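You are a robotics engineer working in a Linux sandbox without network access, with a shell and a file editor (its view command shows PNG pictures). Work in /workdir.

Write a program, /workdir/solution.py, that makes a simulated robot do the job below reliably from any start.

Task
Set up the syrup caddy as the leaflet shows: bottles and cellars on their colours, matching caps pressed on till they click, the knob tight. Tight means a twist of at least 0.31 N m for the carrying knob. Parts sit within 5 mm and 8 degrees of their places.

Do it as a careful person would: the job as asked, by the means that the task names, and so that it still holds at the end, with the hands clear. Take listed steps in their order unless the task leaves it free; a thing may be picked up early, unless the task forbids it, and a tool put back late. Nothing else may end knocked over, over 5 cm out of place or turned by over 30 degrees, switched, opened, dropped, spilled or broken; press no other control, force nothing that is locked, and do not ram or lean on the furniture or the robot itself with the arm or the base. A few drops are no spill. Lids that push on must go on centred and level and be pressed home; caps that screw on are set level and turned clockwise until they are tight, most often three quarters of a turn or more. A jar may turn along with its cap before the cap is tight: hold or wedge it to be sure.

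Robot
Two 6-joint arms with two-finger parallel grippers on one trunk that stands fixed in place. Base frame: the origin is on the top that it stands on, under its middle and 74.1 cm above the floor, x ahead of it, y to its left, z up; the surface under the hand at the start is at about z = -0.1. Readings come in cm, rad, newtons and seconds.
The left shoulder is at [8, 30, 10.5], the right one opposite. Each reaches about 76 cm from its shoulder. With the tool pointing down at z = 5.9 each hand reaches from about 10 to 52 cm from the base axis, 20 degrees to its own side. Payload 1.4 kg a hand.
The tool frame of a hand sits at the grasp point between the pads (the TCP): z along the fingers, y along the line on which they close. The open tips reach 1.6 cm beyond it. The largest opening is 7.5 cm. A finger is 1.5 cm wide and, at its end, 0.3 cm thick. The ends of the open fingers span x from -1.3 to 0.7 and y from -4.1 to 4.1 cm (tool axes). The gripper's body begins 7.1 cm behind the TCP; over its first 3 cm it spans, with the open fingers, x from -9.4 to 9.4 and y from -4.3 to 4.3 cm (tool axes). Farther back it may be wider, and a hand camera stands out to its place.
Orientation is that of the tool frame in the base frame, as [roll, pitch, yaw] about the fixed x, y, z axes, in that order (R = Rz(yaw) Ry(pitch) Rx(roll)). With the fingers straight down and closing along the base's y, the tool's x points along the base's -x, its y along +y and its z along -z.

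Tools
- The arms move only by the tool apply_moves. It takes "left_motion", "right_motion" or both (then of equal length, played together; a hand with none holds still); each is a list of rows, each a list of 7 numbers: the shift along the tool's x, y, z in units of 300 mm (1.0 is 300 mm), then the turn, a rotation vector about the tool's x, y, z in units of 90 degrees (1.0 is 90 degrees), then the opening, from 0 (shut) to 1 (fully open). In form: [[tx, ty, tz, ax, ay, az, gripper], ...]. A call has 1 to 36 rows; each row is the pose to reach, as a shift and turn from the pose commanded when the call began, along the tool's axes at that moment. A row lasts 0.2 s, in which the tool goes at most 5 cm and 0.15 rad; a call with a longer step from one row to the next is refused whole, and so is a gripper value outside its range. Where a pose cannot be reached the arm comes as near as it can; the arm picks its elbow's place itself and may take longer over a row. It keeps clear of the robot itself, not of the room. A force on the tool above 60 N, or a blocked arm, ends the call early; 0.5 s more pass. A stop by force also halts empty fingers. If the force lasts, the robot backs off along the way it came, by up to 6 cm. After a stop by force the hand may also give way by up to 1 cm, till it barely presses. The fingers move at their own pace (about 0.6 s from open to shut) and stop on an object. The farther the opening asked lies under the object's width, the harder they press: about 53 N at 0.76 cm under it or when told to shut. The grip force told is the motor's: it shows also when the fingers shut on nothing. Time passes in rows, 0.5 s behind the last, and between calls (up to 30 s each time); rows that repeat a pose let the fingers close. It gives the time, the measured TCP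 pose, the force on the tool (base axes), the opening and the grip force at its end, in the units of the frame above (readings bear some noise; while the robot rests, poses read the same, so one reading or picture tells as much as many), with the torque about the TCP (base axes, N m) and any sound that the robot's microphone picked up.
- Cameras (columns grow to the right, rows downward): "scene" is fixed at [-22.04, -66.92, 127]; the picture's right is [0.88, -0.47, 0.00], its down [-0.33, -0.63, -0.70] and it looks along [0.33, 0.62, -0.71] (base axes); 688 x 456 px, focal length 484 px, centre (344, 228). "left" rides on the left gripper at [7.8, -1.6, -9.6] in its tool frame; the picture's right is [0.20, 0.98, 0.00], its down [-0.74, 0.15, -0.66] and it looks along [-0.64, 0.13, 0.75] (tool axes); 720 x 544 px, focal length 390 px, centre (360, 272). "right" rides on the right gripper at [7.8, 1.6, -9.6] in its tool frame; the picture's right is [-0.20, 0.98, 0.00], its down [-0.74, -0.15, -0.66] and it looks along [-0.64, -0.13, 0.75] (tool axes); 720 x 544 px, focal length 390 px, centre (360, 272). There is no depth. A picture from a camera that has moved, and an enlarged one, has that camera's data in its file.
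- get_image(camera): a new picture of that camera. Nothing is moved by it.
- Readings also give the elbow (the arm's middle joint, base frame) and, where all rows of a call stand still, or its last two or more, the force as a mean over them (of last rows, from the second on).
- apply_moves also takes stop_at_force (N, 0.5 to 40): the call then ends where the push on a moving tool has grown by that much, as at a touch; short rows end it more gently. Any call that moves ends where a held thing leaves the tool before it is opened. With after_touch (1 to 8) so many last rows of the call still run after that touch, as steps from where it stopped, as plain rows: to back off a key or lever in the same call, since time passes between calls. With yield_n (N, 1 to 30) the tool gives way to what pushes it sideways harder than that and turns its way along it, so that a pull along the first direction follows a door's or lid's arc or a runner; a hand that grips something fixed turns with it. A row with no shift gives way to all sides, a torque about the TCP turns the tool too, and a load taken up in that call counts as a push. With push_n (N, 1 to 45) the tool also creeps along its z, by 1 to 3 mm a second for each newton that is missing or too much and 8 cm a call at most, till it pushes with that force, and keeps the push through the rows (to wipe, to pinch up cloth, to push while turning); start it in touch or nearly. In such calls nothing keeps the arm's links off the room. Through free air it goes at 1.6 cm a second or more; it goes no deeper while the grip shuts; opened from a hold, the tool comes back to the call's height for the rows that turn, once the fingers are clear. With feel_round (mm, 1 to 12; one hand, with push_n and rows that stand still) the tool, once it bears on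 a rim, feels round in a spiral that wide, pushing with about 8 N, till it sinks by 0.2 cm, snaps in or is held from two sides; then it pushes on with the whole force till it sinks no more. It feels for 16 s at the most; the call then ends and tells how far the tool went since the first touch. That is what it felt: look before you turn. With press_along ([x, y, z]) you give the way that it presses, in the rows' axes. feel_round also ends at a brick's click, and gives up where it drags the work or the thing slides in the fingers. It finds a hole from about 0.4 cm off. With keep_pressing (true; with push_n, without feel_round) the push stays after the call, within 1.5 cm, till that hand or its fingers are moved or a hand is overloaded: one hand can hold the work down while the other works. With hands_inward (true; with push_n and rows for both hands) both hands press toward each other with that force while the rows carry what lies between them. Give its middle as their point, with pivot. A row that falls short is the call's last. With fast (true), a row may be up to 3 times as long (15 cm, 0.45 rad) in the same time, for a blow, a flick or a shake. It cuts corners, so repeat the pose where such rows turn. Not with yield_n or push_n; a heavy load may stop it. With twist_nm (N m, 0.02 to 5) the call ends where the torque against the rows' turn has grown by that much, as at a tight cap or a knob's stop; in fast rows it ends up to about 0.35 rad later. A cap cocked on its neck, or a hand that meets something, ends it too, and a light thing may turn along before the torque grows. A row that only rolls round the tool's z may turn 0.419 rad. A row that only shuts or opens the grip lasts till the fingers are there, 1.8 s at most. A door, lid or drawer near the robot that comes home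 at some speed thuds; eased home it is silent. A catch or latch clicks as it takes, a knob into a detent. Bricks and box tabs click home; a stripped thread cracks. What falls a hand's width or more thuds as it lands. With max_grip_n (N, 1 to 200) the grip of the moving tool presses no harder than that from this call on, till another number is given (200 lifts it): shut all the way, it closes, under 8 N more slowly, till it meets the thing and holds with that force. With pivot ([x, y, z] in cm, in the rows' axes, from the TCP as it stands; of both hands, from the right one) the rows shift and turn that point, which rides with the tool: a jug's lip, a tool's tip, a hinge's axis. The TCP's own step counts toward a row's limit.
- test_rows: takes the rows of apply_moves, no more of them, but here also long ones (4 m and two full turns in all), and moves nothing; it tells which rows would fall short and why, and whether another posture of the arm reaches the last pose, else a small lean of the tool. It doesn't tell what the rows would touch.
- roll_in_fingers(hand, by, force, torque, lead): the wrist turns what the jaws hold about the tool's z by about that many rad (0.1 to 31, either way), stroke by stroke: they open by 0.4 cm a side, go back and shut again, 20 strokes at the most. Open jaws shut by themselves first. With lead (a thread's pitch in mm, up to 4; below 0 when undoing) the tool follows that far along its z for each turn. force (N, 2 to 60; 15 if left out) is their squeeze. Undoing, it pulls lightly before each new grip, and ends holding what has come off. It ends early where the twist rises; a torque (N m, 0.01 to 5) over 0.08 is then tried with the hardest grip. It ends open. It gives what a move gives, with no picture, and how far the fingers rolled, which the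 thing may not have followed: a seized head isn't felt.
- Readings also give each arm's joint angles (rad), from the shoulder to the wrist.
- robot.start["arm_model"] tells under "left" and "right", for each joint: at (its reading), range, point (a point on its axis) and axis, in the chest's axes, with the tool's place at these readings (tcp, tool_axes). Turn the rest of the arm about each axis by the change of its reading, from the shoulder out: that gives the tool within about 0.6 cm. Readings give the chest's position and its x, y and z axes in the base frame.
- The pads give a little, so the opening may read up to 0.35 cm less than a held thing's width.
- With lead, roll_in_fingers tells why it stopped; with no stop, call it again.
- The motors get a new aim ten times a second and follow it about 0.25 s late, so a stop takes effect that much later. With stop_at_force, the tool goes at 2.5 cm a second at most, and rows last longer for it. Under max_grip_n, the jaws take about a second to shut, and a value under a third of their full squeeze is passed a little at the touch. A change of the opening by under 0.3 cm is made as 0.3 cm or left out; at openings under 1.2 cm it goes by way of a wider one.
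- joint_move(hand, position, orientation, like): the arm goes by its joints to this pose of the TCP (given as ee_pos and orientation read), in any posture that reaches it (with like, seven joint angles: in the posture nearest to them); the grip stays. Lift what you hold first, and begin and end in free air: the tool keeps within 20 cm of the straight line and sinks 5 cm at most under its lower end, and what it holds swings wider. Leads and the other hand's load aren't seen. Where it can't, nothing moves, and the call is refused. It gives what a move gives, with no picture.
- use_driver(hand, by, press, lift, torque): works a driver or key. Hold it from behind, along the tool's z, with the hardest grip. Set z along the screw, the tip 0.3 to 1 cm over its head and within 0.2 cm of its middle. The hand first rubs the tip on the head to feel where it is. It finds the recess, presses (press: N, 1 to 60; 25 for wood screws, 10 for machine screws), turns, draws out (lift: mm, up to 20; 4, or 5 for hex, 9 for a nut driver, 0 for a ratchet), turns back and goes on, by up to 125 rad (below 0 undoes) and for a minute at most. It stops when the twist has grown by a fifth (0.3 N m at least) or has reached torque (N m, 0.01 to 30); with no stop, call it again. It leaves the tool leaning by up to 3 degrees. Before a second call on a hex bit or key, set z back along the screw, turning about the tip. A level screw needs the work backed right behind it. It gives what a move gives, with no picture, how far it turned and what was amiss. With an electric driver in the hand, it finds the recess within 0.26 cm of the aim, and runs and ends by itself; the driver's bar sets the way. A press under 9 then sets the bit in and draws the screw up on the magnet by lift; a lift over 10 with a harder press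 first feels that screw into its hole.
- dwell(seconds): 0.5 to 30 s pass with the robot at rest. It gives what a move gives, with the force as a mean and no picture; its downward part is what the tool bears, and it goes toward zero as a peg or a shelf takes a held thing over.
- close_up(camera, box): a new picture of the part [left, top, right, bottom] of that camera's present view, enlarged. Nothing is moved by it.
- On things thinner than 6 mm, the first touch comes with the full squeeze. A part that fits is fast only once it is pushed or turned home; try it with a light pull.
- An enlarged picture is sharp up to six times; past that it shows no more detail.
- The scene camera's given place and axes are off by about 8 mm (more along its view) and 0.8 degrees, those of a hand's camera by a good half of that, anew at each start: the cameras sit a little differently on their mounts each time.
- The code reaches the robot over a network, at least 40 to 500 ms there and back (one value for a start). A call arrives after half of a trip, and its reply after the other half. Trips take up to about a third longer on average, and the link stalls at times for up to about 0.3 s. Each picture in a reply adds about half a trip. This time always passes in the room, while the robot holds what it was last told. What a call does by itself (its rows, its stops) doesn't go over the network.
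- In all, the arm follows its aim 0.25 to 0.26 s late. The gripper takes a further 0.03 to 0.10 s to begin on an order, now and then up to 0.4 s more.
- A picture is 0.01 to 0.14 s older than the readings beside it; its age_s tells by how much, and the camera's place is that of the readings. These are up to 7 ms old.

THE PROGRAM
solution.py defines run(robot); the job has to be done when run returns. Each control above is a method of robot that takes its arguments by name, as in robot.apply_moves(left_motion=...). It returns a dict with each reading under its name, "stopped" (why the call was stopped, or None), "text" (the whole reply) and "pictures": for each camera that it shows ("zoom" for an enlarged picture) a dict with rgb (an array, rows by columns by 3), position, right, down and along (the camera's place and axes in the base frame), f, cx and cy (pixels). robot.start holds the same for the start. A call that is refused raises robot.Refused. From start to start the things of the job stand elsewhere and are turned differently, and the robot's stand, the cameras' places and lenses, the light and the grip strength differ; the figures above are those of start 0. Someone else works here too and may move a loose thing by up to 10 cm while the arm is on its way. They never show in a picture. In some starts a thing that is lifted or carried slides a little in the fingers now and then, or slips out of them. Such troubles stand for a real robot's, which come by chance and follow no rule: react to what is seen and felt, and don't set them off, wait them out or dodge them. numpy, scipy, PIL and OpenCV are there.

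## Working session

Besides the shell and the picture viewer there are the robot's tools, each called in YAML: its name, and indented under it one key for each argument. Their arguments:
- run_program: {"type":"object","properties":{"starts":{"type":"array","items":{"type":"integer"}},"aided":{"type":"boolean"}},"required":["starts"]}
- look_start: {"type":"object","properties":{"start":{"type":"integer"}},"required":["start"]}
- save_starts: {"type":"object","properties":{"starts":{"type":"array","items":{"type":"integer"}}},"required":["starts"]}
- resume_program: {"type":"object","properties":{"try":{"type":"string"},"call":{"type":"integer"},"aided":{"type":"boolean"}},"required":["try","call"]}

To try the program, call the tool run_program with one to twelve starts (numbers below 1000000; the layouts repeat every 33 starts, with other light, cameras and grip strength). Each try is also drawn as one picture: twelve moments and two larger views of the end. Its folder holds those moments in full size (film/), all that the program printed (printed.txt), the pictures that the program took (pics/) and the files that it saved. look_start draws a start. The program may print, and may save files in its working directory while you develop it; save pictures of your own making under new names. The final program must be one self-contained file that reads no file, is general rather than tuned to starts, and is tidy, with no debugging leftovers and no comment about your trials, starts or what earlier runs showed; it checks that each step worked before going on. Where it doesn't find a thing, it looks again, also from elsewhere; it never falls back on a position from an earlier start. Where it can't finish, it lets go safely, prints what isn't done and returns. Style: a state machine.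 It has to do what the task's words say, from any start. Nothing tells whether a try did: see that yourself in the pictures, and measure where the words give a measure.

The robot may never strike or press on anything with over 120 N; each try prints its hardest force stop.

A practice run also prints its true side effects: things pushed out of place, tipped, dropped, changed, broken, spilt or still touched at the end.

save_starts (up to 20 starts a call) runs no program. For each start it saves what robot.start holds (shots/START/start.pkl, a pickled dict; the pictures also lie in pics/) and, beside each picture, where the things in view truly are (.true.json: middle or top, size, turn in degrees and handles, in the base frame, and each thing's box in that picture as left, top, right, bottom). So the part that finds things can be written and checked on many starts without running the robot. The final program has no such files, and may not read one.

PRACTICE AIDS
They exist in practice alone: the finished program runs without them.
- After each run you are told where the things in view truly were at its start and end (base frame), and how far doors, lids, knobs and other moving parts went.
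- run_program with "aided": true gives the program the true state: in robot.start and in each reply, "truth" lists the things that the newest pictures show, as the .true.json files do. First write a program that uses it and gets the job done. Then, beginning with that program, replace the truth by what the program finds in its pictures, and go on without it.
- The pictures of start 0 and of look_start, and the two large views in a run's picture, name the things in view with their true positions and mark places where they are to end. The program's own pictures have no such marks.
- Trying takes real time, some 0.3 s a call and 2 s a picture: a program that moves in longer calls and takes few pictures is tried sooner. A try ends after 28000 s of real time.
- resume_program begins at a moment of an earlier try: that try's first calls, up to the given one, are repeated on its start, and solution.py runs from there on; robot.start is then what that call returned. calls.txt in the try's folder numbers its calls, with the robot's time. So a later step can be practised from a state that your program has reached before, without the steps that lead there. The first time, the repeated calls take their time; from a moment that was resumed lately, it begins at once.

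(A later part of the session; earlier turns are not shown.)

View /workdir/runs/041_start150/film/11_693s.png

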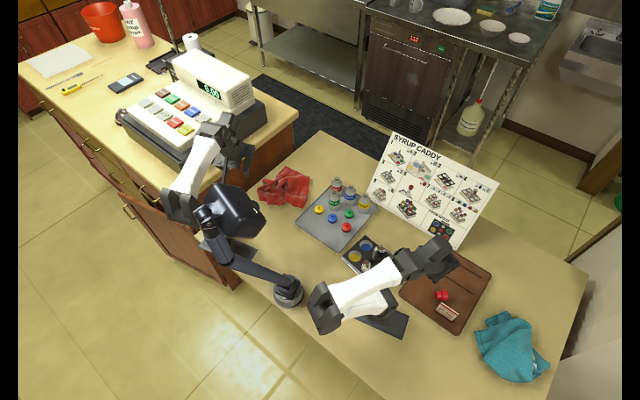

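```bash
cd /workdir; for s in 137 133; do echo "--- $s"; grep -a -B5 -A0 "TROUBLE" runs/041_start$s/trace.txt | grep -v -e '\] shot' -e follow -e heard | sed 's/np.float64//g; s/array//g; s/  */ /g; s/\([0-9]\.[0-9][0-9]\)[0-9]*/\1/g' | cut -c1-200; done; grep -a -e "at blue cap" -e "find blue cap" -e "toppled blue" runs/041_start137/trace.txt | cut -c1-200
```

```text
--- 137
[484|935|86] hover (101, 0.80) [ 0. -0.04 0. 0. 0. -0. ]
[484|935|86] review [] 0 0
[486|937|87] hover (101, 0.0) [ 0.01 -0.04 0.01 0. 0. -0. ]
[486|937|87] review [('green cap', 101, 0.0)] 0 0
[486|937|87] TROUBLE pick things are not where they were [ 20.4 30.2 -0.4 -62. 0. ]
--
[498|966|93] hover (100, 0.85) [-0.03 -0.04 -0.01 0. -0. 0. ]
[498|966|93] review [] 0 0
[499|968|93] settle [-0.05 0.01 0.24] [-0.3 0.36 0.39 -0.65 -0.16 -0.13]
[500|969|93] settle [-0.02 -0. -0.1 ] [-0.53 0.27 0.24 -0.42 -0.39 -0.49]
[501|975|93] gripped 3.93 3.80 31.00 [ 0.06 0.13 -0.05]
[501|975|93] TROUBLE pick the fingers did not get the blue cap [ 11.9 42.3 -0.4 -88. 1. ]
--
[512|1004|102] renewed red cap [ 0.19 -0.28 0.02] 0.83
[512|1004|102] renewed yellow cap [-0.8 -0.16 -0.05] 0.93
[512|1004|102] hover (100, 0.83) [ 0.02 0.02 0.02 -0. 0. 0. ]
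[512|1004|102] review [('blue cap', 74, 0.0)] 351 0.97
[512|1004|102] TROUBLE pick things are not where they were [ 17.2 24.4 -0.4 -70. 0. ]
--
[572|1119|124] hover (99, 0.81) [ 0. 0.01 0.01 -0. 0. 0. ]
[572|1119|124] review [] 0 0
[573|1121|124] settle [-0.04 0.06 0.21] [-0.4 0.15 0.47 -0.56 -0.19 -0.36]
[574|1122|124] settle [ 0.01 -0.01 -0.04] [-0.63 0.08 0.46 -0.49 -0.44 -0.45]
[575|1128|124] gripped 3.91 3.80 31.10 [-0.12 0.01 -0.11]
[575|1128|124] TROUBLE pick the fingers did not get the blue cap [ 11.9 42.2 -0.4 -88. 1. ]
--
[584|1146|128] ===== pick red cap
[584|1146|132] grasp left rank 1 score -1.44 tilt 0 take -0.42 set -0.35 slide 0.0 False
[586|1155|132] hover (101, 0.85) [ 0.04 0.05 0.02 -0. 0. 0. ]
[586|1155|132] review [('blue cap', 72, 0.0)] 374 0.97
[586|1155|132] TROUBLE pick things are not where they were [ 17.1 24.3 -0.4 -70. 0. ]
--- 133
[567|1082|122] review [] 0 0
[568|1084|122] settle [ 0.09 -0.09 0.2 ] [ 0.19 0.06 0.47 -0.37 -0.09 0.22]
[569|1086|122] settle [ 0. 0.03 -0.03] [-0.13 0.15 0.37 -0.21 -0.28 -0.18]
[570|1087|122] gripped 3.69 3.80 27.80 [ 0.01 0.07 -0.12]
[571|1089|122] TROUBLE pick stopped in row 7 (left hand): the held thing left the tool; the commanded pose is now the measured one [ 18.5 28.5 0.3 114. 5. ]
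--
[585|1117|128] review [] 0 0
[586|1119|128] settle [-0.03 -0.04 0.18] [ 0.09 0.29 0.34 -0.48 -0.08 -0.17]
[587|1122|128] gripped 3.72 3.80 28.30 [-0.13 -0.02 0.03]
[588|1124|128] ===== line_up yellow cap
[589|1124|129] TROUBLE line_up stopped in row 1 (left hand): the held thing left the tool; the commanded pose is now the measured one [ 21.7 32.3 -1.1 129. 133. ]
--
[612|1199|189] ===== pick yellow cap
[612|1199|191] grasp left rank 0 score -1.05 tilt -48 take -0.58 set -0.46 slide 0.0 [24.49 26.64]
[615|1209|192] hover (44, 0.0) [0. 0. 0. 0. 0. 0.]
[615|1209|192] review [('yellow cap', 44, 0.0)] 0 0
[615|1209|192] TROUBLE pick things are not where they were [ 22.9 24.1 -1.1 -24. 132. ]
--
[696|1389|285] review [] 367 0.76
[699|1398|287] check (81, 0.04, 8) [ 0.11 -0.02 0.02] 1.48 [21.8 13.5 1.2 -4. 0. ] [21.24 5.8 0. -4. 0. ]
[699|1398|287] review [('caddy', 107, 0.22), ('guide plate', 43, 0.21), ('red cap', 37, 0.08), ('green cap', 43, 0.21), ('green bottle', 31, 0.07), ('knob', 98, 0.08), ('sign', 81, 0.04), ('black cell
[699|1398|287] TROUBLE check the caddy is not where it was [21.8 13.5 1.2 -4. 0. ]
[54|135|19] find blue cap [(0.68, [12.2, 42.8]), (0.22, [12.4, 42.5]), (0.08, [13.0, 42.6]), (0.18, [12.2, 42.4]), (0.0, [10.7, 43.7]), (0.0, [37.4, -10.9]), (0.0, [12.1, 44.5]), (0.0, [43.9, -9.9])]
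[54|135|37]   at blue cap [12.15 42.88  0.39 -0.01] [  12.3   42.4   -0.4 -101.     0. ]
[503|978|94] toppled blue cap []
[509|990|97] find blue cap [(0.71, [11.7, 42.7]), (0.0, [13.1, 43.3]), (0.13, [10.8, 43.1]), (0.0, [13.1, 41.8]), (0.0, [10.4, 42.0]), (0.0, [11.9, 44.3]), (0.09, [11.7, 42.1]), (0.0, [9.4, 56.1]), (0
[509|990|97]   at blue cap [11.73 42.83  0.42  0.05] [ 11.9  42.3  -0.4 -88.    0. ]
[514|1007|102] toppled blue cap []
[521|1026|106] find blue cap [(0.73, [11.7, 42.7])]
[521|1026|106]   at blue cap [11.75 42.74  0.43  0.01] [ 11.9  42.3  -0.4 -88.    0. ]
[577|1131|124] toppled blue cap []
[584|1146|127] find blue cap [(0.74, [11.8, 42.6])]
[584|1146|128]   at blue cap [11.81 42.6   0.37  0.11] [ 12.   42.1  -0.4 -88.    0. ]
[588|1158|133] toppled blue cap []
[594|1171|134] find blue cap [(0.77, [11.8, 42.6])]
[594|1171|135]   at blue cap [11.8  42.6   0.41 -0.01] [ 12.   42.1  -0.4 -88.    0. ]
```

```bash
cd /workdir/dev; ls -la; wc -l p*.py; cp -r /workdir/dev /tmp/dev_backup_8; cat p5_arm.py
```

```text
total 272
drwxr-xr-x 3 agent agent  4096 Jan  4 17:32 .
drwxr-xr-x 8 agent agent  4096 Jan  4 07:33 ..
-rw-r--r-- 1 agent agent  1558 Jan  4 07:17 build.py
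-rw-r--r-- 1 agent agent   321 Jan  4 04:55 common.py
-rw-r--r-- 1 agent agent  4659 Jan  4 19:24 devtools.py
-rw-r--r-- 1 agent agent   387 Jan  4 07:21 ed.py
-rw-r--r-- 1 agent agent    95 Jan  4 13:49 env.sh
-rw-r--r-- 1 agent agent   803 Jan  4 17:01 judge.py
-rw-r--r-- 1 agent agent  3240 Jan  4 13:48 mock.py
-rw-r--r-- 1 agent agent   705 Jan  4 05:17 mont.py
drwxr-xr-x 2 agent agent  4096 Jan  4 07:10 old
-rw-r--r-- 1 agent agent  7166 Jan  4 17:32 p0_geom.py
-rw-r--r-- 1 agent agent 15128 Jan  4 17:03 p1_shapes.py
-rw-r--r-- 1 agent agent  9592 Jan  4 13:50 p2_vision.py
-rw-r--r-- 1 agent agent  9540 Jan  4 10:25 p3_calib.py
-rw-r--r-- 1 agent agent 22329 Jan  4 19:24 p4_scene.py
-rw-r--r-- 1 agent agent  6775 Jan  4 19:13 p5_arm.py
-rw-r--r-- 1 agent agent 27215 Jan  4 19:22 p6_plan.py
-rw-r--r-- 1 agent agent 26396 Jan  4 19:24 p7_job.py
-rw-r--r-- 1 agent agent   465 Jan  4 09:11 rt.py
-rw-r--r-- 1 agent agent  4802 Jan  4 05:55 shapecal.py
-rw-r--r-- 1 agent agent   375 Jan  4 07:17 show.py
-rw-r--r-- 1 agent agent  1121 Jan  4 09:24 summ.py
-rw-r--r-- 1 agent agent   502 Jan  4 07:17 t1.py
-rw-r--r-- 1 agent agent   803 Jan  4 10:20 t10.py
-rw-r--r-- 1 agent agent   642 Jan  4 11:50 t11.py
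-rw-r--r-- 1 agent agent  1802 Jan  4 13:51 t2.py
-rw-r--r-- 1 agent agent  1723 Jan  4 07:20 t3.py
-rw-r--r-- 1 agent agent  2042 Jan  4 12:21 t4.py
-rw-r--r-- 1 agent agent  1090 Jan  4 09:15 t5.py
-rw-r--r-- 1 agent agent   620 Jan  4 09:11 t6.py
-rw-r--r-- 1 agent agent   587 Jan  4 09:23 t7.py
-rw-r--r-- 1 agent agent   377 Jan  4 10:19 t8.py
-rw-r--r-- 1 agent agent   728 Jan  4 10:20 t9.py
-rwxr-xr-x 1 agent agent   373 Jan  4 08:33 tr.sh
-rw-r--r-- 1 agent agent  1246 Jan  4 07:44 x1.py
-rw-r--r-- 1 agent agent  1465 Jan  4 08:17 x2.py
-rw-r--r-- 1 agent agent  1449 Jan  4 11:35 x3.py
-rw-r--r-- 1 agent agent  1061 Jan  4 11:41 x4.py
-rw-r--r-- 1 agent agent  1001 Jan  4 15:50 x_topple.py
   185 p0_geom.py
   290 p1_shapes.py
   176 p2_vision.py
   191 p3_calib.py
   386 p4_scene.py
   138 p5_arm.py
   439 p6_plan.py
   517 p7_job.py
  2322 total
from p4_scene import *  # DEV


# ---------------------------------------------------------------- the arms

class Trouble(Exception):
    """A step did not work; the job looks at the table again and goes on from what it finds."""


class Moved(Trouble):
    """Something is no longer where it was seen."""


class Arm:
    """Moves one arm by its joint angles, and knows what it holds."""

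    ROW_UNITS = np.r_[[30.0] * 3, [np.pi / 2] * 3]
    STIFFNESS = np.array([80.0, 80.0, 80.0, 10.0, 10.0, 10.0])  # N m per rad
    MOST_LAG = 0.37                                             # a joint that trails its aim by more is blocked
    SIDESTEP = np.array([0.6, 0, 0, 0, 0.8, 0.8]) * DEG         # takes up the friction of the level joints

    def __init__(self, robot, hand, model):
        self.robot, self.hand, self.model, self.chain = robot, hand, model, model.chain
        self.reply = robot.start
        self.aim, self.astray = self.joints(), True     # the joint angles commanded; whether they are only a guess
        self.opening = FULL_OPENING
        self.load, self.load_pose = None, None          # the thing in the fingers, and its pose in the tool frame
        self.news = ""                                  # all that the robot has told since the last part was taken

    def joints(self):
        return self.chain.solve(read_pose(self.reply, self.hand))

    def lag(self):
        return self.aim - self.joints()

    def tool(self):
        return self.model.tool(self.joints(), self.lag())

    def width(self):
        return self.reply[self.hand + "_gripper_width"]

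    def force(self): return np.array(self.reply[self.hand + "_force"])  # DEV
    def twist(self):
        """The torque (N m) with which a clockwise turn about the vertical is resisted."""
        return self.reply[self.hand + "_ft_torque"][2]

    def clicked(self):
        return "snap" in self.news or "click" in self.news

    def dropped(self):
        return "left the tool" in self.news

    def shoot(self):
        picture = self.robot.get_image(camera=self.hand)["pictures"][self.hand]
        keep(self, picture)  # DEV
        return Shot(picture, self.model, self.aim, self.width())

    def play(self, path, **options):
        """Command these joint angles, a row each; gives the reason if the robot ended the motion early."""
        path = self.chain.within(path, 0.003)
        while len(path):
            moves = to_vector(inverse(self.chain.forward(self.aim)) @ self.chain.forward(path[:36]))
            count = np.argmax(np.r_[np.linalg.norm(moves[:, 3:], axis=1) > 2.7, True])
            rows = np.c_[moves[:count] / self.ROW_UNITS, np.full(count, self.opening / FULL_OPENING)]
            self.reply = self.robot.apply_moves(**{self.hand + "_motion": rows.tolist()}, **options)
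            heard(self)  # DEV
            self.news += self.reply["text"]
            if self.reply["stopped"] or "out of reach" in self.reply["text"] and not np.allclose(moves, 0):
                self.aim, self.astray = self.joints(), True
                return self.reply["stopped"] or "the %s arm fell short" % self.hand
            self.aim, path = path[count - 1], path[count:]
        return None

    def rows(self, nodes, pace):
        """Rows from the present aim through the nodes, at most pace cm a row, easing in and out."""
        nodes = np.vstack([self.aim, nodes])
        at = np.linspace(0, len(nodes) - 1, 8 * len(nodes) - 7)
        dense = np.array([np.interp(at, np.arange(len(nodes)), joint) for joint in nodes.T]).T
        poses = self.chain.forward(dense)
        moves = to_vector(inverse(poses[:-1]) @ poses[1:])
        length = np.maximum(np.linalg.norm(moves[:, :3], axis=1), 30 * np.linalg.norm(moves[:, 3:], axis=1)) + 1e-6
        gone = np.cumsum(length) - length / 2
        pace = np.minimum(np.repeat(np.broadcast_to(pace, len(nodes) - 1), 8), 4.0)
        rows = np.r_[0, np.cumsum(length / np.minimum(pace, np.sqrt(0.1 + 2 * np.minimum(gone, length.sum() - gone))))]
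        ticks = np.linspace(0, rows[-1], int(rows[-1]) + 2)[1:]
        return np.array([np.interp(ticks, rows, joint) for joint in dense.T]).T

    def move(self, nodes, pace):
        stop = self.play(self.rows(nodes, pace))
        if stop:
            raise Trouble(stop)

    def line(self, T, start, end):
        """The joint angles along a vertical line, from so far above T to so far above it."""
        return self.model.joints_for(shift(z=np.linspace(start, end, int(abs(end - start)) + 2)) @ T)

    def pressing(self, path, force):
        """The aims at which the soft joints follow the path while the pads press down with this force.

        Near the arm's foot they press a little outwards too, which keeps the aim clear of it."""
        nudged = np.asarray(path)[:, None] + np.vstack([np.zeros(6), 1e-4 * np.eye(6)])
        x, y, z = np.moveaxis(apply(self.chain.forward(nudged), PAD) - self.chain.foot, -1, 0)
        metres = (np.hypot(x, y) * np.interp(np.hypot(x, y)[:, :1], (11, 19), (0.2, 0)) - z) / 100
        return path + force * (metres[:, 1:] - metres[:, :1]) / 1e-4 / self.STIFFNESS

    def restate_aim(self):
        """After a stop the robot's aim is not known exactly: give it anew, in free air."""
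        q = self.chain.within(self.joints(), 0.03)
        T = self.chain.forward(q)
        self.reply = self.robot.joint_move(hand=self.hand, position=T[:3, 3].tolist(),
                                           orientation=Rotation.from_matrix(T[:3, :3]).as_euler("xyz").tolist(),
                                           like=self.reply[self.hand + "_joint angles"])
        heard(self)  # DEV
        self.aim, self.astray = q, False

    def miss(self, T, point):
        return apply(self.tool(), point) - apply(T, point)

    def settle(self, T, point, tolerance, tries=5):
        """Come down to T, always the same way, till the point on the tool is where it should be on the level."""
        path, lag = self.line(T, 0.7, 0), np.zeros(6)
        for k in range(tries):
            miss = self.miss(T, point)
            trace("   settle", miss, self.lag() / DEG)  # DEV
            if np.hypot(*miss[:2]) < tolerance and abs(miss[2]) < 0.2:
                break
            if k and np.linalg.norm(miss) > 1.2:
                raise Trouble("something is in the %s hand's way" % self.hand)
            lag += (np.clip(self.lag(), -0.1, 0.1) - lag) / max(k, 1)
            self.move(np.vstack([path[0] + self.SIDESTEP, path[-1]]) + lag, (0.7, 0.3))

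    def open(self, opening):
        self.opening, self.load = min(opening, FULL_OPENING), None
        self.play([self.aim])

    def grip(self, width, force):
        self.opening = max(width - 1.0, 0.0)
        self.play([self.aim] * 3, max_grip_n=force)
```

```bash
cd /workdir/dev; cat p6_plan.py
```

```text
from p5_arm import *  # DEV


# ---------------------------------------------------------------- planning

class Step:
    """One part of the leaflet: its seat in the frame of the part that takes it, and how it gets there."""

    def __init__(self, name, mate, seat, gates, play, grips, slide=0.0, finish=None):
        self.name, self.mate, self.seat = name, mate, shift(*seat)
        # The heights over the seat at which it meets its mate, and at which it has only so much play.
        self.mouth, self.gate, self.play = gates[0] - seat[2], gates[-1] - seat[2], play
        self.grips = grips      # height and width of each way to hold it, and the side if that matters
        self.slide = slide      # how far it may slide down the post by itself
        self.finish = finish    # how it is fastened on its seat: "screw" or "press"


POST = (POST_TOP, POST_SHOULDER)
SYRUPS = ("green", "blue", "red", "yellow")
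STEPS = [
    Step("short spacer", "caddy", (0, 0, 0), POST, 0.06, [(1.6, 2.6), (2.1, 2.6)], slide=7.0),
    Step("guide plate", "caddy", (0, 0, SHORT_SPACER), POST, 0.04, [(2.0, 2.6)], slide=4.0),
    *[Step(colour + " cellar", "guide plate", (*SPOTS[colour], -SHORT_SPACER), [PLATE_THICKNESS], 0.12,
           [(4.9, 3.0), (6.6, 2.85)]) for colour in ("black", "white")],
    Step("long spacer", "caddy", (0, 0, SHORT_SPACER + PLATE_HUB), POST, 0.06, [(4.5, 2.6)], slide=2.0),
    Step("knob", "caddy", (0, 0, KNOB_SEAT), [POST_TOP], 0.06, [(2.7, 3.6)], finish="screw"),
    *[Step(colour + " bottle", "guide plate", (*SPOTS[colour], -SHORT_SPACER), [PLATE_THICKNESS, -0.1], 0.1,
           [(6.0, 4.6), (9.1, 2.95)]) for colour in SYRUPS],
    *[Step(colour + " cap", colour + " bottle", (0, 0, CAP_SEAT), [BOTTLE_HEIGHT], 0.08,
           [(1.2, 3.8), (1.6, 3.8)], finish="press") for colour in SYRUPS],
    Step("sign", "caddy", (0, SLOT_Y, 0), [SLOT_TOP], 0.08, [(6.2, 0.4, 0), (6.9, 0.4, 0), (6.2, 6.0, 90)]),
]

HOVER = 1.0         # how far over its first gate a part is lined up
SLACK = 1.5         # how much wider than a part the fingers open
STROKE = 60 * DEG   # how far the knob is turned with one grip
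SIGN_LEAN = 7 * DEG
WRIST_MOTOR = np.array([-6.6, 0.0, 0.0])    # how far it stands out from the wrist's centre


def grip_pose(height, yaw, tilt, short):
    """The tool in the frame of a thing that it holds at this height, with the pads so far short of its axis."""
    return turn(2, yaw) @ shift(x=-short * np.sign(tilt), z=height) @ hand_turn(0, tilt) @ shift(*-PAD)


class Grasp:
    """How an arm takes a part and sets it in: the tool's poses in the part's frame and in its seat's."""

    def __init__(self, score, arm=None, width=None, taking=None, setting=None, clear=None, slide=None):
        self.score, self.arm, self.width, self.taking, self.setting = score, arm, width, taking, setting
        self.clear = clear      # the rise that takes the open fingers clear of the part
        self.slide = slide      # the height over the seat at which the fingers have to let go
        self.relay = None       # where the part is to be set down on the way, for another grasp


def capsule(a, b, radius):
    """An obstacle round a stretch: the corners of its box, and a function for the distance from it."""
    return np.minimum(a, b) - radius, np.maximum(a, b) + radius, lambda points: from_stretch(points, a, b) - radius


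def column(pose, radius, top):
    """The room round a pose where a thing may be. It counts as a narrow gap, so that an arm can get out of it."""
    def distance(points):
        away = np.maximum(np.linalg.norm(points[:, :2] - pose[:2, 3], axis=1) - radius, points[:, 2] - top)
        return np.maximum(away, 0.94 + 0.06 * away)

    return np.r_[pose[:2, 3] - radius, 0], np.r_[pose[:2, 3] + radius, top], distance


def outside(edges, points):
    """How far the points lie outside a convex outline on the table."""
    return (points[:, :2] @ edges[:, :2].T + edges[:, 2]).max(1)


def body(shape, pose):
    """A shape as an obstacle."""
    corners = apply(pose, shape.corners)
    return corners.min(0), corners.max(0), lambda points: shape.distance(apply(inverse(pose), points))


class Planner:
    """Finds postures and paths that keep clear of the things, the other arm and what stands round them."""

    FAR = 4.0       # clearances beyond this are all alike

    def __init__(self, scene, arms, start):
        self.scene, self.arms = scene, arms
        self.random = np.random.default_rng(0)
        self.views = {arm: View(start["pictures"][arm.hand]) for arm in arms}
        # Until the table is surveyed the hands stay high and near: planes, with the allowed side positive.
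        self.walls = np.array([(0, 0, 1, -16.5), (-1, 0, 0, 42), (0, -1, 0, 46), (0, 1, 0, 48)], float)
        self.footprints = collections.defaultdict(list)     # where things have stood, by the rim of their tray
        self.stands = collections.defaultdict(list)         # the poses in which round parts stood there
        self.trays, self.bare = {}, []                      # the trays' outlines; other points of the ground
        self.yard = None                                    # the outline round the arms' feet and all the things
        self.parked = {}                                    # the posture in which each arm waits
        self.barred = {arm: [] for arm in arms}             # postures at which an arm was stopped on its way
        self.failed = collections.defaultdict(list)         # for each step, the grasps that ran into trouble

    def fence(self):
        """Keep to the room over the things: the leaflet stands behind them, and anything may lie beside them."""
        for thing in self.scene.resting():
            corners = apply(thing.pose, thing.shape.corners)
            strayed = not thing.placed and (thing.pose[2, 3] < TRAY_FLOOR / 2 or thing.toppled())
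            rim = None if thing.placed or strayed or thing.pose[2, 3] > thing.rest + 0.6 else thing.rim
            self.footprints[rim].extend(corners[:, :2])
            if strayed:
                self.bare.append(np.r_[corners[:, :2].mean(0), corners[:, 2].min()])
            elif rim and not thing.shape.symmetry and not self.trays:
                self.stands[rim].append(upright(thing.pose, TRAY_FLOOR))
        everything = np.vstack(list(self.footprints.values()))
        behind = [np.r_[-x, -y, 0.36, 2.5 - offset] / 1.06 for x, y, offset in ConvexHull(everything).equations if x > 0.8]
        self.walls = np.array(behind + [(0, -1, 0, max(46, everything[:, 1].max() + 14)),
                                        (0, 1, 0, max(48, 16 - everything[:, 1].min()))])
        self.trays = {rim: ConvexHull(points).equations for rim, points in self.footprints.items() if rim}
        self.yard = ConvexHull(np.vstack([everything] + [arm.chain.foot[:2] for arm in self.arms])).equations

    def ground(self, points):
        """How high the ground may be: a tray's floor among its things, its rim round them, cloths farther out."""
        if self.yard is None:
            return 0.0
        heights = [np.interp(outside(edges, points), (0.1, 0.7, 5, 12), (TRAY_FLOOR, rim, rim, 5))
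                   for rim, edges in self.trays.items()]
        heights += [np.interp(np.hypot(*(points - spot).T[:2]), (5, 13), (spot[2], 5)) for spot in self.bare]
        return np.min(heights + [np.interp(outside(self.yard, points), (0, 7), (max(TRAY_RIMS), 5))], 0)

    def obstacles(self, ignore):
        """The walls, the ground and the things; a thing that is not where it was may be anywhere near there."""
        far = np.full(3, 999)
        found = [(-far, far, lambda points: (self.walls[:, :3] @ points.T + self.walls[:, 3:]).min(0)),
                 (-far, np.r_[far[:2], 3], lambda points: points[:, 2] - self.ground(points) + 0.6)]
        found += [body(thing.shape, thing.pose) for thing in self.scene.resting() if thing is not ignore]
        found += [column(thing.last_seen, 10 + thing.shape.high[0], thing.shape.high[2] + 1.5)
                  for thing in self.scene.missing() if thing.last_seen is not None]
        return found + [column(thing.pose, 10 + thing.shape.high[0], thing.shape.high[2] + thing.pose[2, 3])
                        for thing in self.scene.assembly() if self.scene.adrift]

    def robot_parts(self, arm, parked):
        """The trunk, the arms' feet and the other arm, each with the berth that the robot gives it."""
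        found = [capsule((0, 0, 0), (-20, 0, 50), 5.3), capsule((0, 0, 0), (0, 0, 0), 7.3)]
        for other in self.arms:
            foot = other.chain.foot
            found += [capsule(foot + (0, -9, 0.3), foot + (0, 9, 0.3), 5.1),
                      capsule(foot, foot + 9 * UP, 5.0 if other is arm else 7.0)]
            if other is not arm:
                *joints, tool = other.chain.frames(self.parked[other] if parked else other.aim)
                at = [frame[:3, 3] for frame in joints] + list(apply(tool, [(-3.5, 0, -6), (8.6, 0, -10.5)]))
                found += [capsule(at[0], at[1], 10.5), capsule(at[1], at[2], 10.0), capsule(at[2], at[3], 8.0),
                          capsule(at[3], at[5], 5.5), capsule(at[4], at[4], 11.0),
                          capsule(at[3], apply(joints[3], WRIST_MOTOR), 7.0)]
        return found

    def hand(self, arm, opening, spacing):
        """Spheres (x, y, z, radius) in the tool frame that cover the hand with its motor, camera and load."""
        skin = hand_shape(round(opening or max(arm.width(), arm.opening), 1)).skin(spacing)
        if arm.load and not opening:
            skin = np.vstack([skin, apply(arm.load_pose, arm.load.shape.skin(spacing))])
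        camera = apply(arm.model.mount, (0, 0, -1.1))
        return np.vstack([np.linspace((-4.4, 0, -10, 2.9), (-4.4, 0, -17.5, 2.9), 4), np.r_[camera, 1.9],
                          np.linspace((-1.5, 0, -12, 1), np.r_[camera, 1], 6), np.c_[skin, np.zeros(len(skin))]])

    def gaps(self, frames, hand, obstacles):
        """The least gaps between the obstacles and the forearm, wrist and hand."""
        elbow, pitch, centre = (frame[:, :3, 3] for frame in frames[1:4])
        points = np.hstack([apply(frames[4], hand[:, :3]), np.linspace(pitch, elbow, 6, False, axis=1),
                            np.linspace(centre, pitch, 2, False, axis=1),
                            apply(frames[3], [WRIST_MOTOR / 2, WRIST_MOTOR])])
        radii, gaps = np.r_[hand[:, 3], np.full(10, 3.8)], np.full(len(points), self.FAR)
        planar = points.swapaxes(1, 2).copy()
        lows, highs = planar - (radii + self.FAR), planar + (radii + self.FAR)
        low, high = lows.min(2), highs.max(2)
        for lowest, highest, distance in obstacles:
            poses = np.flatnonzero(((low < highest) & (high > lowest)).all(1))
            near = ((lows[poses] < highest[:, None]) & (highs[poses] > lowest[:, None])).all(1)
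            if near.any():
                away = np.full(near.shape, np.inf)
                away[near] = distance(points[poses][near])
                gaps[poses] = np.minimum(gaps[poses], (away - radii).min(1))
        return gaps

    def own_gaps(self, arm, q, opening=None):
        """The least gaps to the robot itself, which goes by its readings."""
        frames, hand = arm.chain.frames(q), self.hand(arm, opening, 3.0)
        upper_arm = from_stretch(apply(frames[4], hand[:, :3]), frames[0][:, None, :3, 3], frames[1][:, None, :3, 3])
        return np.min([self.gaps(frames, hand, self.robot_parts(arm, parked=bool(opening))),
                       (upper_arm - hand[:, 3]).min(1) - 4.4]
                      + [0.25 * joint_distance(q, barred) for barred in self.barred[arm]], 0)

    def clearance(self, arm, q, opening=None, ignore=None):
        """The least gap round the arm at each of these joint angles.

        With an opening given, it is for a later time, when the hand is empty and the other arm is parked."""
        hand, obstacles = self.hand(arm, opening, 1.1), self.obstacles(ignore)
        gaps = [np.minimum(self.gaps(arm.model.frames(batch), hand, obstacles), self.own_gaps(arm, batch, opening))
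                for batch in np.array_split(np.reshape(q, (-1, 6)), np.size(q) // 900 + 1)]
        return np.concatenate(gaps).reshape(np.shape(q)[:-1])

    def rise(self, arm, height, pace=1.5):
        """Go straight up, as far as the joints and the robot's body allow; gives the reason if it was stopped."""
        path = arm.line(arm.model.tool(arm.aim), 0, height)
        path = path + arm.aim - path[0]
        room = np.c_[arm.model.room(path), self.own_gaps(arm, path) - 0.5]
        allowed = np.cumprod((room[1:] > np.minimum(room[0], 0)).all(1)).sum()
        return arm.play(arm.rows(path[:allowed + 1], pace))

    def route(self, arm, goal):
        """Joint angles from the arm's aim to the goal, or None. Free ways branch out from both ends till two meet."""
        ends = np.array([arm.aim, goal])
        least = self.clearance(arm, ends)
        least = np.minimum(0.8 * least, least - 0.1)

        def advance(way, q):
            """The way, carried on straight towards q for as long as it keeps its berth, which narrows at the ends."""
            leg = np.linspace(way[-1], q, int(joint_distance(way[-1], q) / 1.5) + 2)[1:]
            for part in np.array_split(leg, len(leg) // 10 + 1):
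                needed = (least + 0.02 * berth ** 2 * joint_distance(part[:, None], ends)).min(1)
                free = self.clearance(arm, part) >= np.minimum(needed, berth)
                way = np.vstack([way, part[:np.cumprod(free).sum()]])
                if not free.all():
                    break
            return way

        def branch(ways, q):
            stem = ways[joint_distance(np.array([way[-1] for way in ways]), q).argmin()]
            way = advance(stem, q)
            ways += [way] if len(way) > len(stem) else []
            return way

        trees, lifts = [[q[None]] for q in ends], [list(arm.line(arm.model.tool(q), 16, 4)[::4]) + [q] for q in ends]
        for k, berth in enumerate(np.repeat((2.2, 1.6, 1.0), (200, 400, 1200))):
            ways, lift = trees[k % 2], lifts[k % 2]
            near = ways[self.random.integers(len(ways))][-1] + self.random.normal(0, 8, 6) / JOINT_LEVERS
            own = branch(ways, arm.chain.within(lift.pop() if lift else near, 0.08))
            other = branch(trees[1 - k % 2], own[-1])
            if (other[-1] == own[-1]).all():
                break
        else:
            return None
        path = np.vstack([own, other[-2::-1]])[::-1 if k % 2 else 1]
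        for shares in [(0, 1), *np.sort(self.random.uniform(-0.2, 1.2, (min(3 * k, 80), 2)).clip(0, 1))]:
            a, b = np.round(np.multiply(shares, len(path) - 1)).astype(int)
            shortcut = advance(path[:a + 1], path[b])
            if (shortcut[-1] == path[b]).all():
                path = np.vstack([shortcut, path[b + 1:]])
        return path[1:]

    def try_travel(self, arm, goal):
        """Go to the goal if there is a way. An arm that is stopped backs off, and shuns that posture from then on."""
        start, path = arm.aim, self.route(arm, goal)
        if path is None:
            return False
        gaps = ndimage.minimum_filter1d(self.clearance(arm, path), 3)
        stop = arm.play(arm.rows(path, np.clip(1.3 * gaps, 1.0, 4.0)))
        if stop and not (arm.load and arm.dropped()):
            self.barred[arm].append(arm.aim)
            self.scene.adrift |= bool(self.trays and arm.reply["stopped"])
            gone = joint_distance(path, arm.aim).argmin()
            arm.play(arm.rows(np.vstack([start, path[:gone]])[:-6:-1], 1.0))
        if stop:
            raise Trouble(stop)
        return True

    def travel(self, arm, goal):
        if not self.try_travel(arm, goal):
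            raise Trouble("there is no free way for the %s arm" % arm.hand)

    def park(self, arm):
        """Draw the arm back and swing it out of the other one's way."""
        outward = np.sign(arm.chain.foot[1]) * np.linspace(50, -20, 8) * DEG
        poses = shift(*arm.chain.foot) @ turn(2, outward) @ shift(19, 0, 23) @ hand_turn(0, 25 * DEG)
        postures = arm.chain.solve(poses)
        self.parked[arm] = postures[np.minimum(self.clearance(arm, postures), 2.5).argmax()]
        if np.abs(self.parked[arm] - arm.aim).max() > 0.1:
            self.travel(arm, self.parked[arm])
        if arm.astray:
            arm.restate_aim()

    def sight(self, arm, cameras, points, distance, normal=UP):
        """How well each camera pose shows each point of a surface, as far as the hand leaves the view free."""
        view, local = self.views[arm], apply(inverse(cameras), points)
        free = view.free((hand_shape(round(arm.width(), 1)), inverse(arm.model.eye()), 0.4))
        uv = np.clip(view.project(local), 0, view.size - 1).astype(int)
        shown = free[uv[..., 1], uv[..., 0]] * view.inside(uv, 15)
        away = np.linalg.norm(local, axis=-1)
        steep = np.abs((cameras[:, None, :3, 3] - points) @ normal) / away
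        return shown * np.minimum(distance / away, 1) ** 2 * np.clip(steep / 0.7, 0, 1) ** 2

    def look(self, arm, points, weights, distance, earlier, normal=UP):
        """Take a shot of as much of the points as can be, from another side than the earlier shots."""
        postures = self.random.uniform((-1.9, -1.2, 0.5, 0.6, -1.0, -1.9), (1.9, 1.0, 2.6, 1.45, 1.0, 1.9), (90000, 6))
        tools = arm.chain.forward(postures + arm.model.errors[:6])
        within = ((tools[:, :, 3] @ self.walls.T).min(1) > 3.5) & (np.abs(tools[:, 2, 3] - 19) < 11)
        postures, cameras = postures[within], tools[within] @ arm.model.mount
        merit = 1 - 0.0012 * joint_distance(postures, arm.aim)
        for shot in earlier:
            apart = (cameras - shot.camera()) ** 2
            merit *= 1 - 0.35 * (np.exp(-apart[:, :, 3].sum(1) / 200) + np.exp(-apart[:, :, :3].sum((1, 2)) / 2))
        some = points[self.random.choice(len(points), 24, p=weights / weights.sum())]
        order = np.argsort(-merit * self.sight(arm, cameras, some, distance, normal).sum(1))[:300]
        order = order[(self.clearance(arm, postures[order]) > 2.2) & (arm.model.room(postures[order]) > 0.03)][:25]
        cameras = arm.model.tool(postures[order]) @ arm.model.eye()
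        scores = [merit[k] * (sight * self.scene.unhidden(camera[:3, 3], points)) @ weights
                  for k, camera, sight in zip(order, cameras, self.sight(arm, cameras, points, distance, normal))]
        for k in np.argsort(scores)[::-1][:3]:
            if scores[k] > 0 and self.try_travel(arm, postures[order[k]]):
                return arm.shoot()
        raise Trouble("the %s hand's camera cannot get a view" % arm.hand)

    def rate(self, arm, poses, heights, opening, thing):
        """How well the open hand can stand at each height over each pose."""
        q = arm.model.joints_for(shift(z=heights) @ poses[..., None, :, :])
        room = arm.model.room(q)
        gaps, usable = np.full(room.shape, -9.0), room.min(-1) > 0.02
        if usable.any():
            gaps[usable] = self.clearance(arm, q[usable], opening, thing)
        return (np.interp(gaps, (-9, 0.2, 0.3, 0.7, 1.5), (-99, -10, -2, -0.4, 0)) + 3 * np.minimum(room - 0.12, 0)
                - 0.3 * np.abs(q[..., 4]) - 0.04 * np.abs(q[..., 5]))

    def firmness(self, arm, poses, opening):
        """How well the soft arm can press down at each pose, for which it has to aim far beyond it."""
        q, score = arm.model.joints_for(poses).reshape(-1, 6), 0
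        for force in (20, 32, 45):
            aims = arm.pressing(q, force)
            spare = np.min([self.own_gaps(arm, aims, opening) / 20, arm.chain.room(aims) + 0.04,
                            arm.MOST_LAG - np.abs(aims - q).max(1)], 0)
            score += np.interp(spare, (0.0, 0.06), (-1.3, 0))
        return score.reshape(poses.shape[:-2])

    def screened(self, arm, poses, point):
        """How much the things on the caddy stand between the hand's camera, at each pose, and a point."""
        cameras = apply(poses, arm.model.mount[:3, 3])[..., None, :]
        sight = point + np.linspace(0.15, 0.8, 8)[:, None] * (cameras - point)
        gaps = [thing.shape.distance(apply(inverse(thing.pose), sight)) for thing in self.scene.assembly()]
        return np.interp(np.min(gaps, (0, -1)), (0, 1.5), (0.8, 0))

    def grasp(self, step, thing, seat):
        """The best way to take a thing and set it on this seat."""
        best = Grasp(-99)
        tilts, short, rock = np.arange(-40, 54, 4) * DEG, 0.0, 0.0
        awkward = np.interp(tilts / DEG, (-40, -12, -4, 10, 52), (3.0, 1.5, 0.25, 0.0, 0.75))
        if thing.toppled():     # a flat part is taken with the very tips; a round one rocks upright by itself
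            tilts = np.outer((-1, 1), np.arange(-27, 29, 5) * DEG + (lean_of(thing.pose) + lean_of(seat)) / 2).ravel()
            short, awkward = max(1.0 - thing.shape.high[1], 0), 0 * tilts
            rock = np.sign(tilts) * 10 * DEG * seat[2, 2] * (not thing.shape.symmetry)
        symmetry = 2 * np.pi if thing.placed else thing.shape.symmetry
        for (rank, (height, width, *side)), arm in itertools.product(enumerate(step.grips), self.arms):
            if best.score > -0.5 * rank:
                break
            yaws = (side[0] + np.array([0, 180]) if side else np.arange(0, 360, 7.5)) * DEG
            grips = grip_pose(height, yaws, tilts[:, None], short)
            sets = grip_pose(height, yaws, (tilts - rock)[:, None], short)
            clear = thing.shape.high[2] - height + 2.0
            heights = np.linspace(0, step.mouth + HOVER, int(step.mouth / 1.5) + 3)
            taking = self.rate(arm, thing.pose @ grips, np.linspace(0, clear, 4), width + SLACK, thing).min(-1)
            if taking.max() < max(best.score, -9):
                continue
            setting = self.rate(arm, seat @ sets, heights, width + SLACK, thing)
            setting = np.minimum.accumulate(setting[..., ::-1], -1)[..., ::-1] - 0.08 * heights
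            setting = setting[..., heights <= step.slide]
            slides, setting = heights[setting.argmax(-1)], setting.max(-1)
            if step.finish == "screw":
                setting = np.min([np.roll(setting, k, 1) for k in range(round(STROKE / yaws[1]) + 1)], 0)
            if step.finish == "press":
                setting += self.firmness(arm, seat @ grips, width) * (1.0 if thing.placed else 0.3)
            if step.seat[:2, 3].any() and not thing.placed:
                lined_up = shift(z=heights[-1]) @ seat
                setting -= self.screened(arm, lined_up @ grips, apply(lined_up, thing.shape.middle))
            for failed in self.failed[step.name]:
                taking -= 0.7 * (failed.arm is arm) * np.exp(-((grips - failed.taking) ** 2).sum((2, 3)) / 0.4)
                setting -= 0.7 * (failed.arm is arm) * np.exp(-((grips - failed.setting) ** 2).sum((2, 3)) / 0.4)
            scores = taking[:, :, None] + setting[:, None, :] - awkward[:, None, None] - 0.5 * rank
            if symmetry:
                scores -= 99 * (np.abs(wrap(yaws[:, None] - yaws, symmetry)) > 0.01)
            t, a, b = np.unravel_index(scores.argmax(), scores.shape)
            if scores[t, a, b] > best.score:
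                best = Grasp(scores[t, a, b], arm, width, grips[t, a], sets[t, b], clear, slides[t, b])
                best.note = '%s rank %d score %.2f tilt %d take %.2f set %.2f slide %.1f' % (arm.hand, rank, best.score, round(tilts[t] / DEG), taking[t, a], setting[t, b], slides[t, b])  # DEV
        return best

    def fits(self, thing, pose):
        """Whether a part has room at this pose, on its tray's floor or on the bare table well away from the trays."""
        corners = apply(pose, thing.shape.skin(1.1))
        away = {rim: outside(edges, corners) for rim, edges in self.trays.items()}
        level = away[thing.rim].max() < 0.3 if corners[:, 2].min() > TRAY_FLOOR / 2 else np.min([*away.values()]) > 6
        return level and all(other.shape.distance(apply(inverse(other.pose), corners)).min() > 1.2
                             for other in self.scene.resting() if other is not thing)

    def free_spots(self, thing):
        """Places to stand a part: where others stood on its tray, and on the table in front of the caddy."""
        table = np.array(list(itertools.product(np.arange(17, 45, 3), np.arange(-40, 41, 4), [0.0])))
        away = np.min([outside(edges, table) for edges in self.trays.values()], 0)
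        merit = np.minimum(away, 12) - 0.4 * np.linalg.norm(table - self.scene.caddy.pose[:3, 3] + (15, 0, 0), axis=1)
        spots = [shift(*table[k]) for k in np.argsort(-merit) if outside(self.yard, table[[k]]) < 0]
        spots = list(itertools.islice((spot for spot in spots if self.fits(thing, spot)), 4))
        self.bare += [spot[:3, 3] for spot in spots]
        return [pose for pose in self.stands[thing.rim] if self.fits(thing, pose)] + spots

    def relay(self, step, thing, spot):
        """The best way to take a thing and set it down at this pose."""
        if not self.fits(thing, spot):
            return Grasp(-99)
        grips = step.grips[-1:] if thing.shape.symmetry else step.grips
        if thing.toppled():
            grips = grips[:1] + [(height, *grips[0][1:]) for height in np.arange(grips[0][0] - 1.5, 1.4, -1.5)]
        grasp = self.grasp(Step(step.name, None, (0, 0, 0), [1.0], 0.0, grips), thing, spot)
        grasp.relay = spot
        return grasp

    def ways(self, thing):
        """The poses by which a part may go on, None being its seat. A round one that has toppled is first stood up."""
        flat, toppled = bool(thing.shape.symmetry), thing.toppled()
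        if flat or not toppled:
            yield [None]
        if thing.placed or flat and not toppled:
            return
        spots, turns = self.free_spots(thing), turn(2, np.arange(0, 180 if flat else 1, 22.5) * DEG)
        for spot, turned in itertools.product(spots, turns):
            yield [spot @ turned] if toppled else [spot, None]
        for spot, yaw, turned in itertools.product(spots if toppled else [], (270, 225, 315, 180, 0), turns[::2]):
            yield [spot @ turn(2, yaw * DEG) @ thing.lying(), spot @ turned]

    def plan(self, step, thing):
        """The first grasp of a good way for a part."""
        seat = thing.pose if thing.placed else self.scene.things[step.mate].pose @ step.seat
        best, mark = Grasp(-7), thing.mark
        for stops in self.ways(thing):
            grasps = []
            for stop in stops:
                grasps.append(self.grasp(step, thing, seat) if stop is None else self.relay(step, thing, stop))
                grasps[0].score = min(grasps[0].score, grasps[-1].score - 1.5 * (len(stops) - 1))
                if stop is None or grasps[0].score < best.score:
                    break
                thing.rests_at(stop, 0.1, 1)
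            best, thing.mark = max(best, grasps[0], key=lambda grasp: grasp.score), mark
            if best.score > -3:
                break
        if not best.arm:
            raise Trouble("no hand can take the %s to its place" % thing.name)
        return best
```

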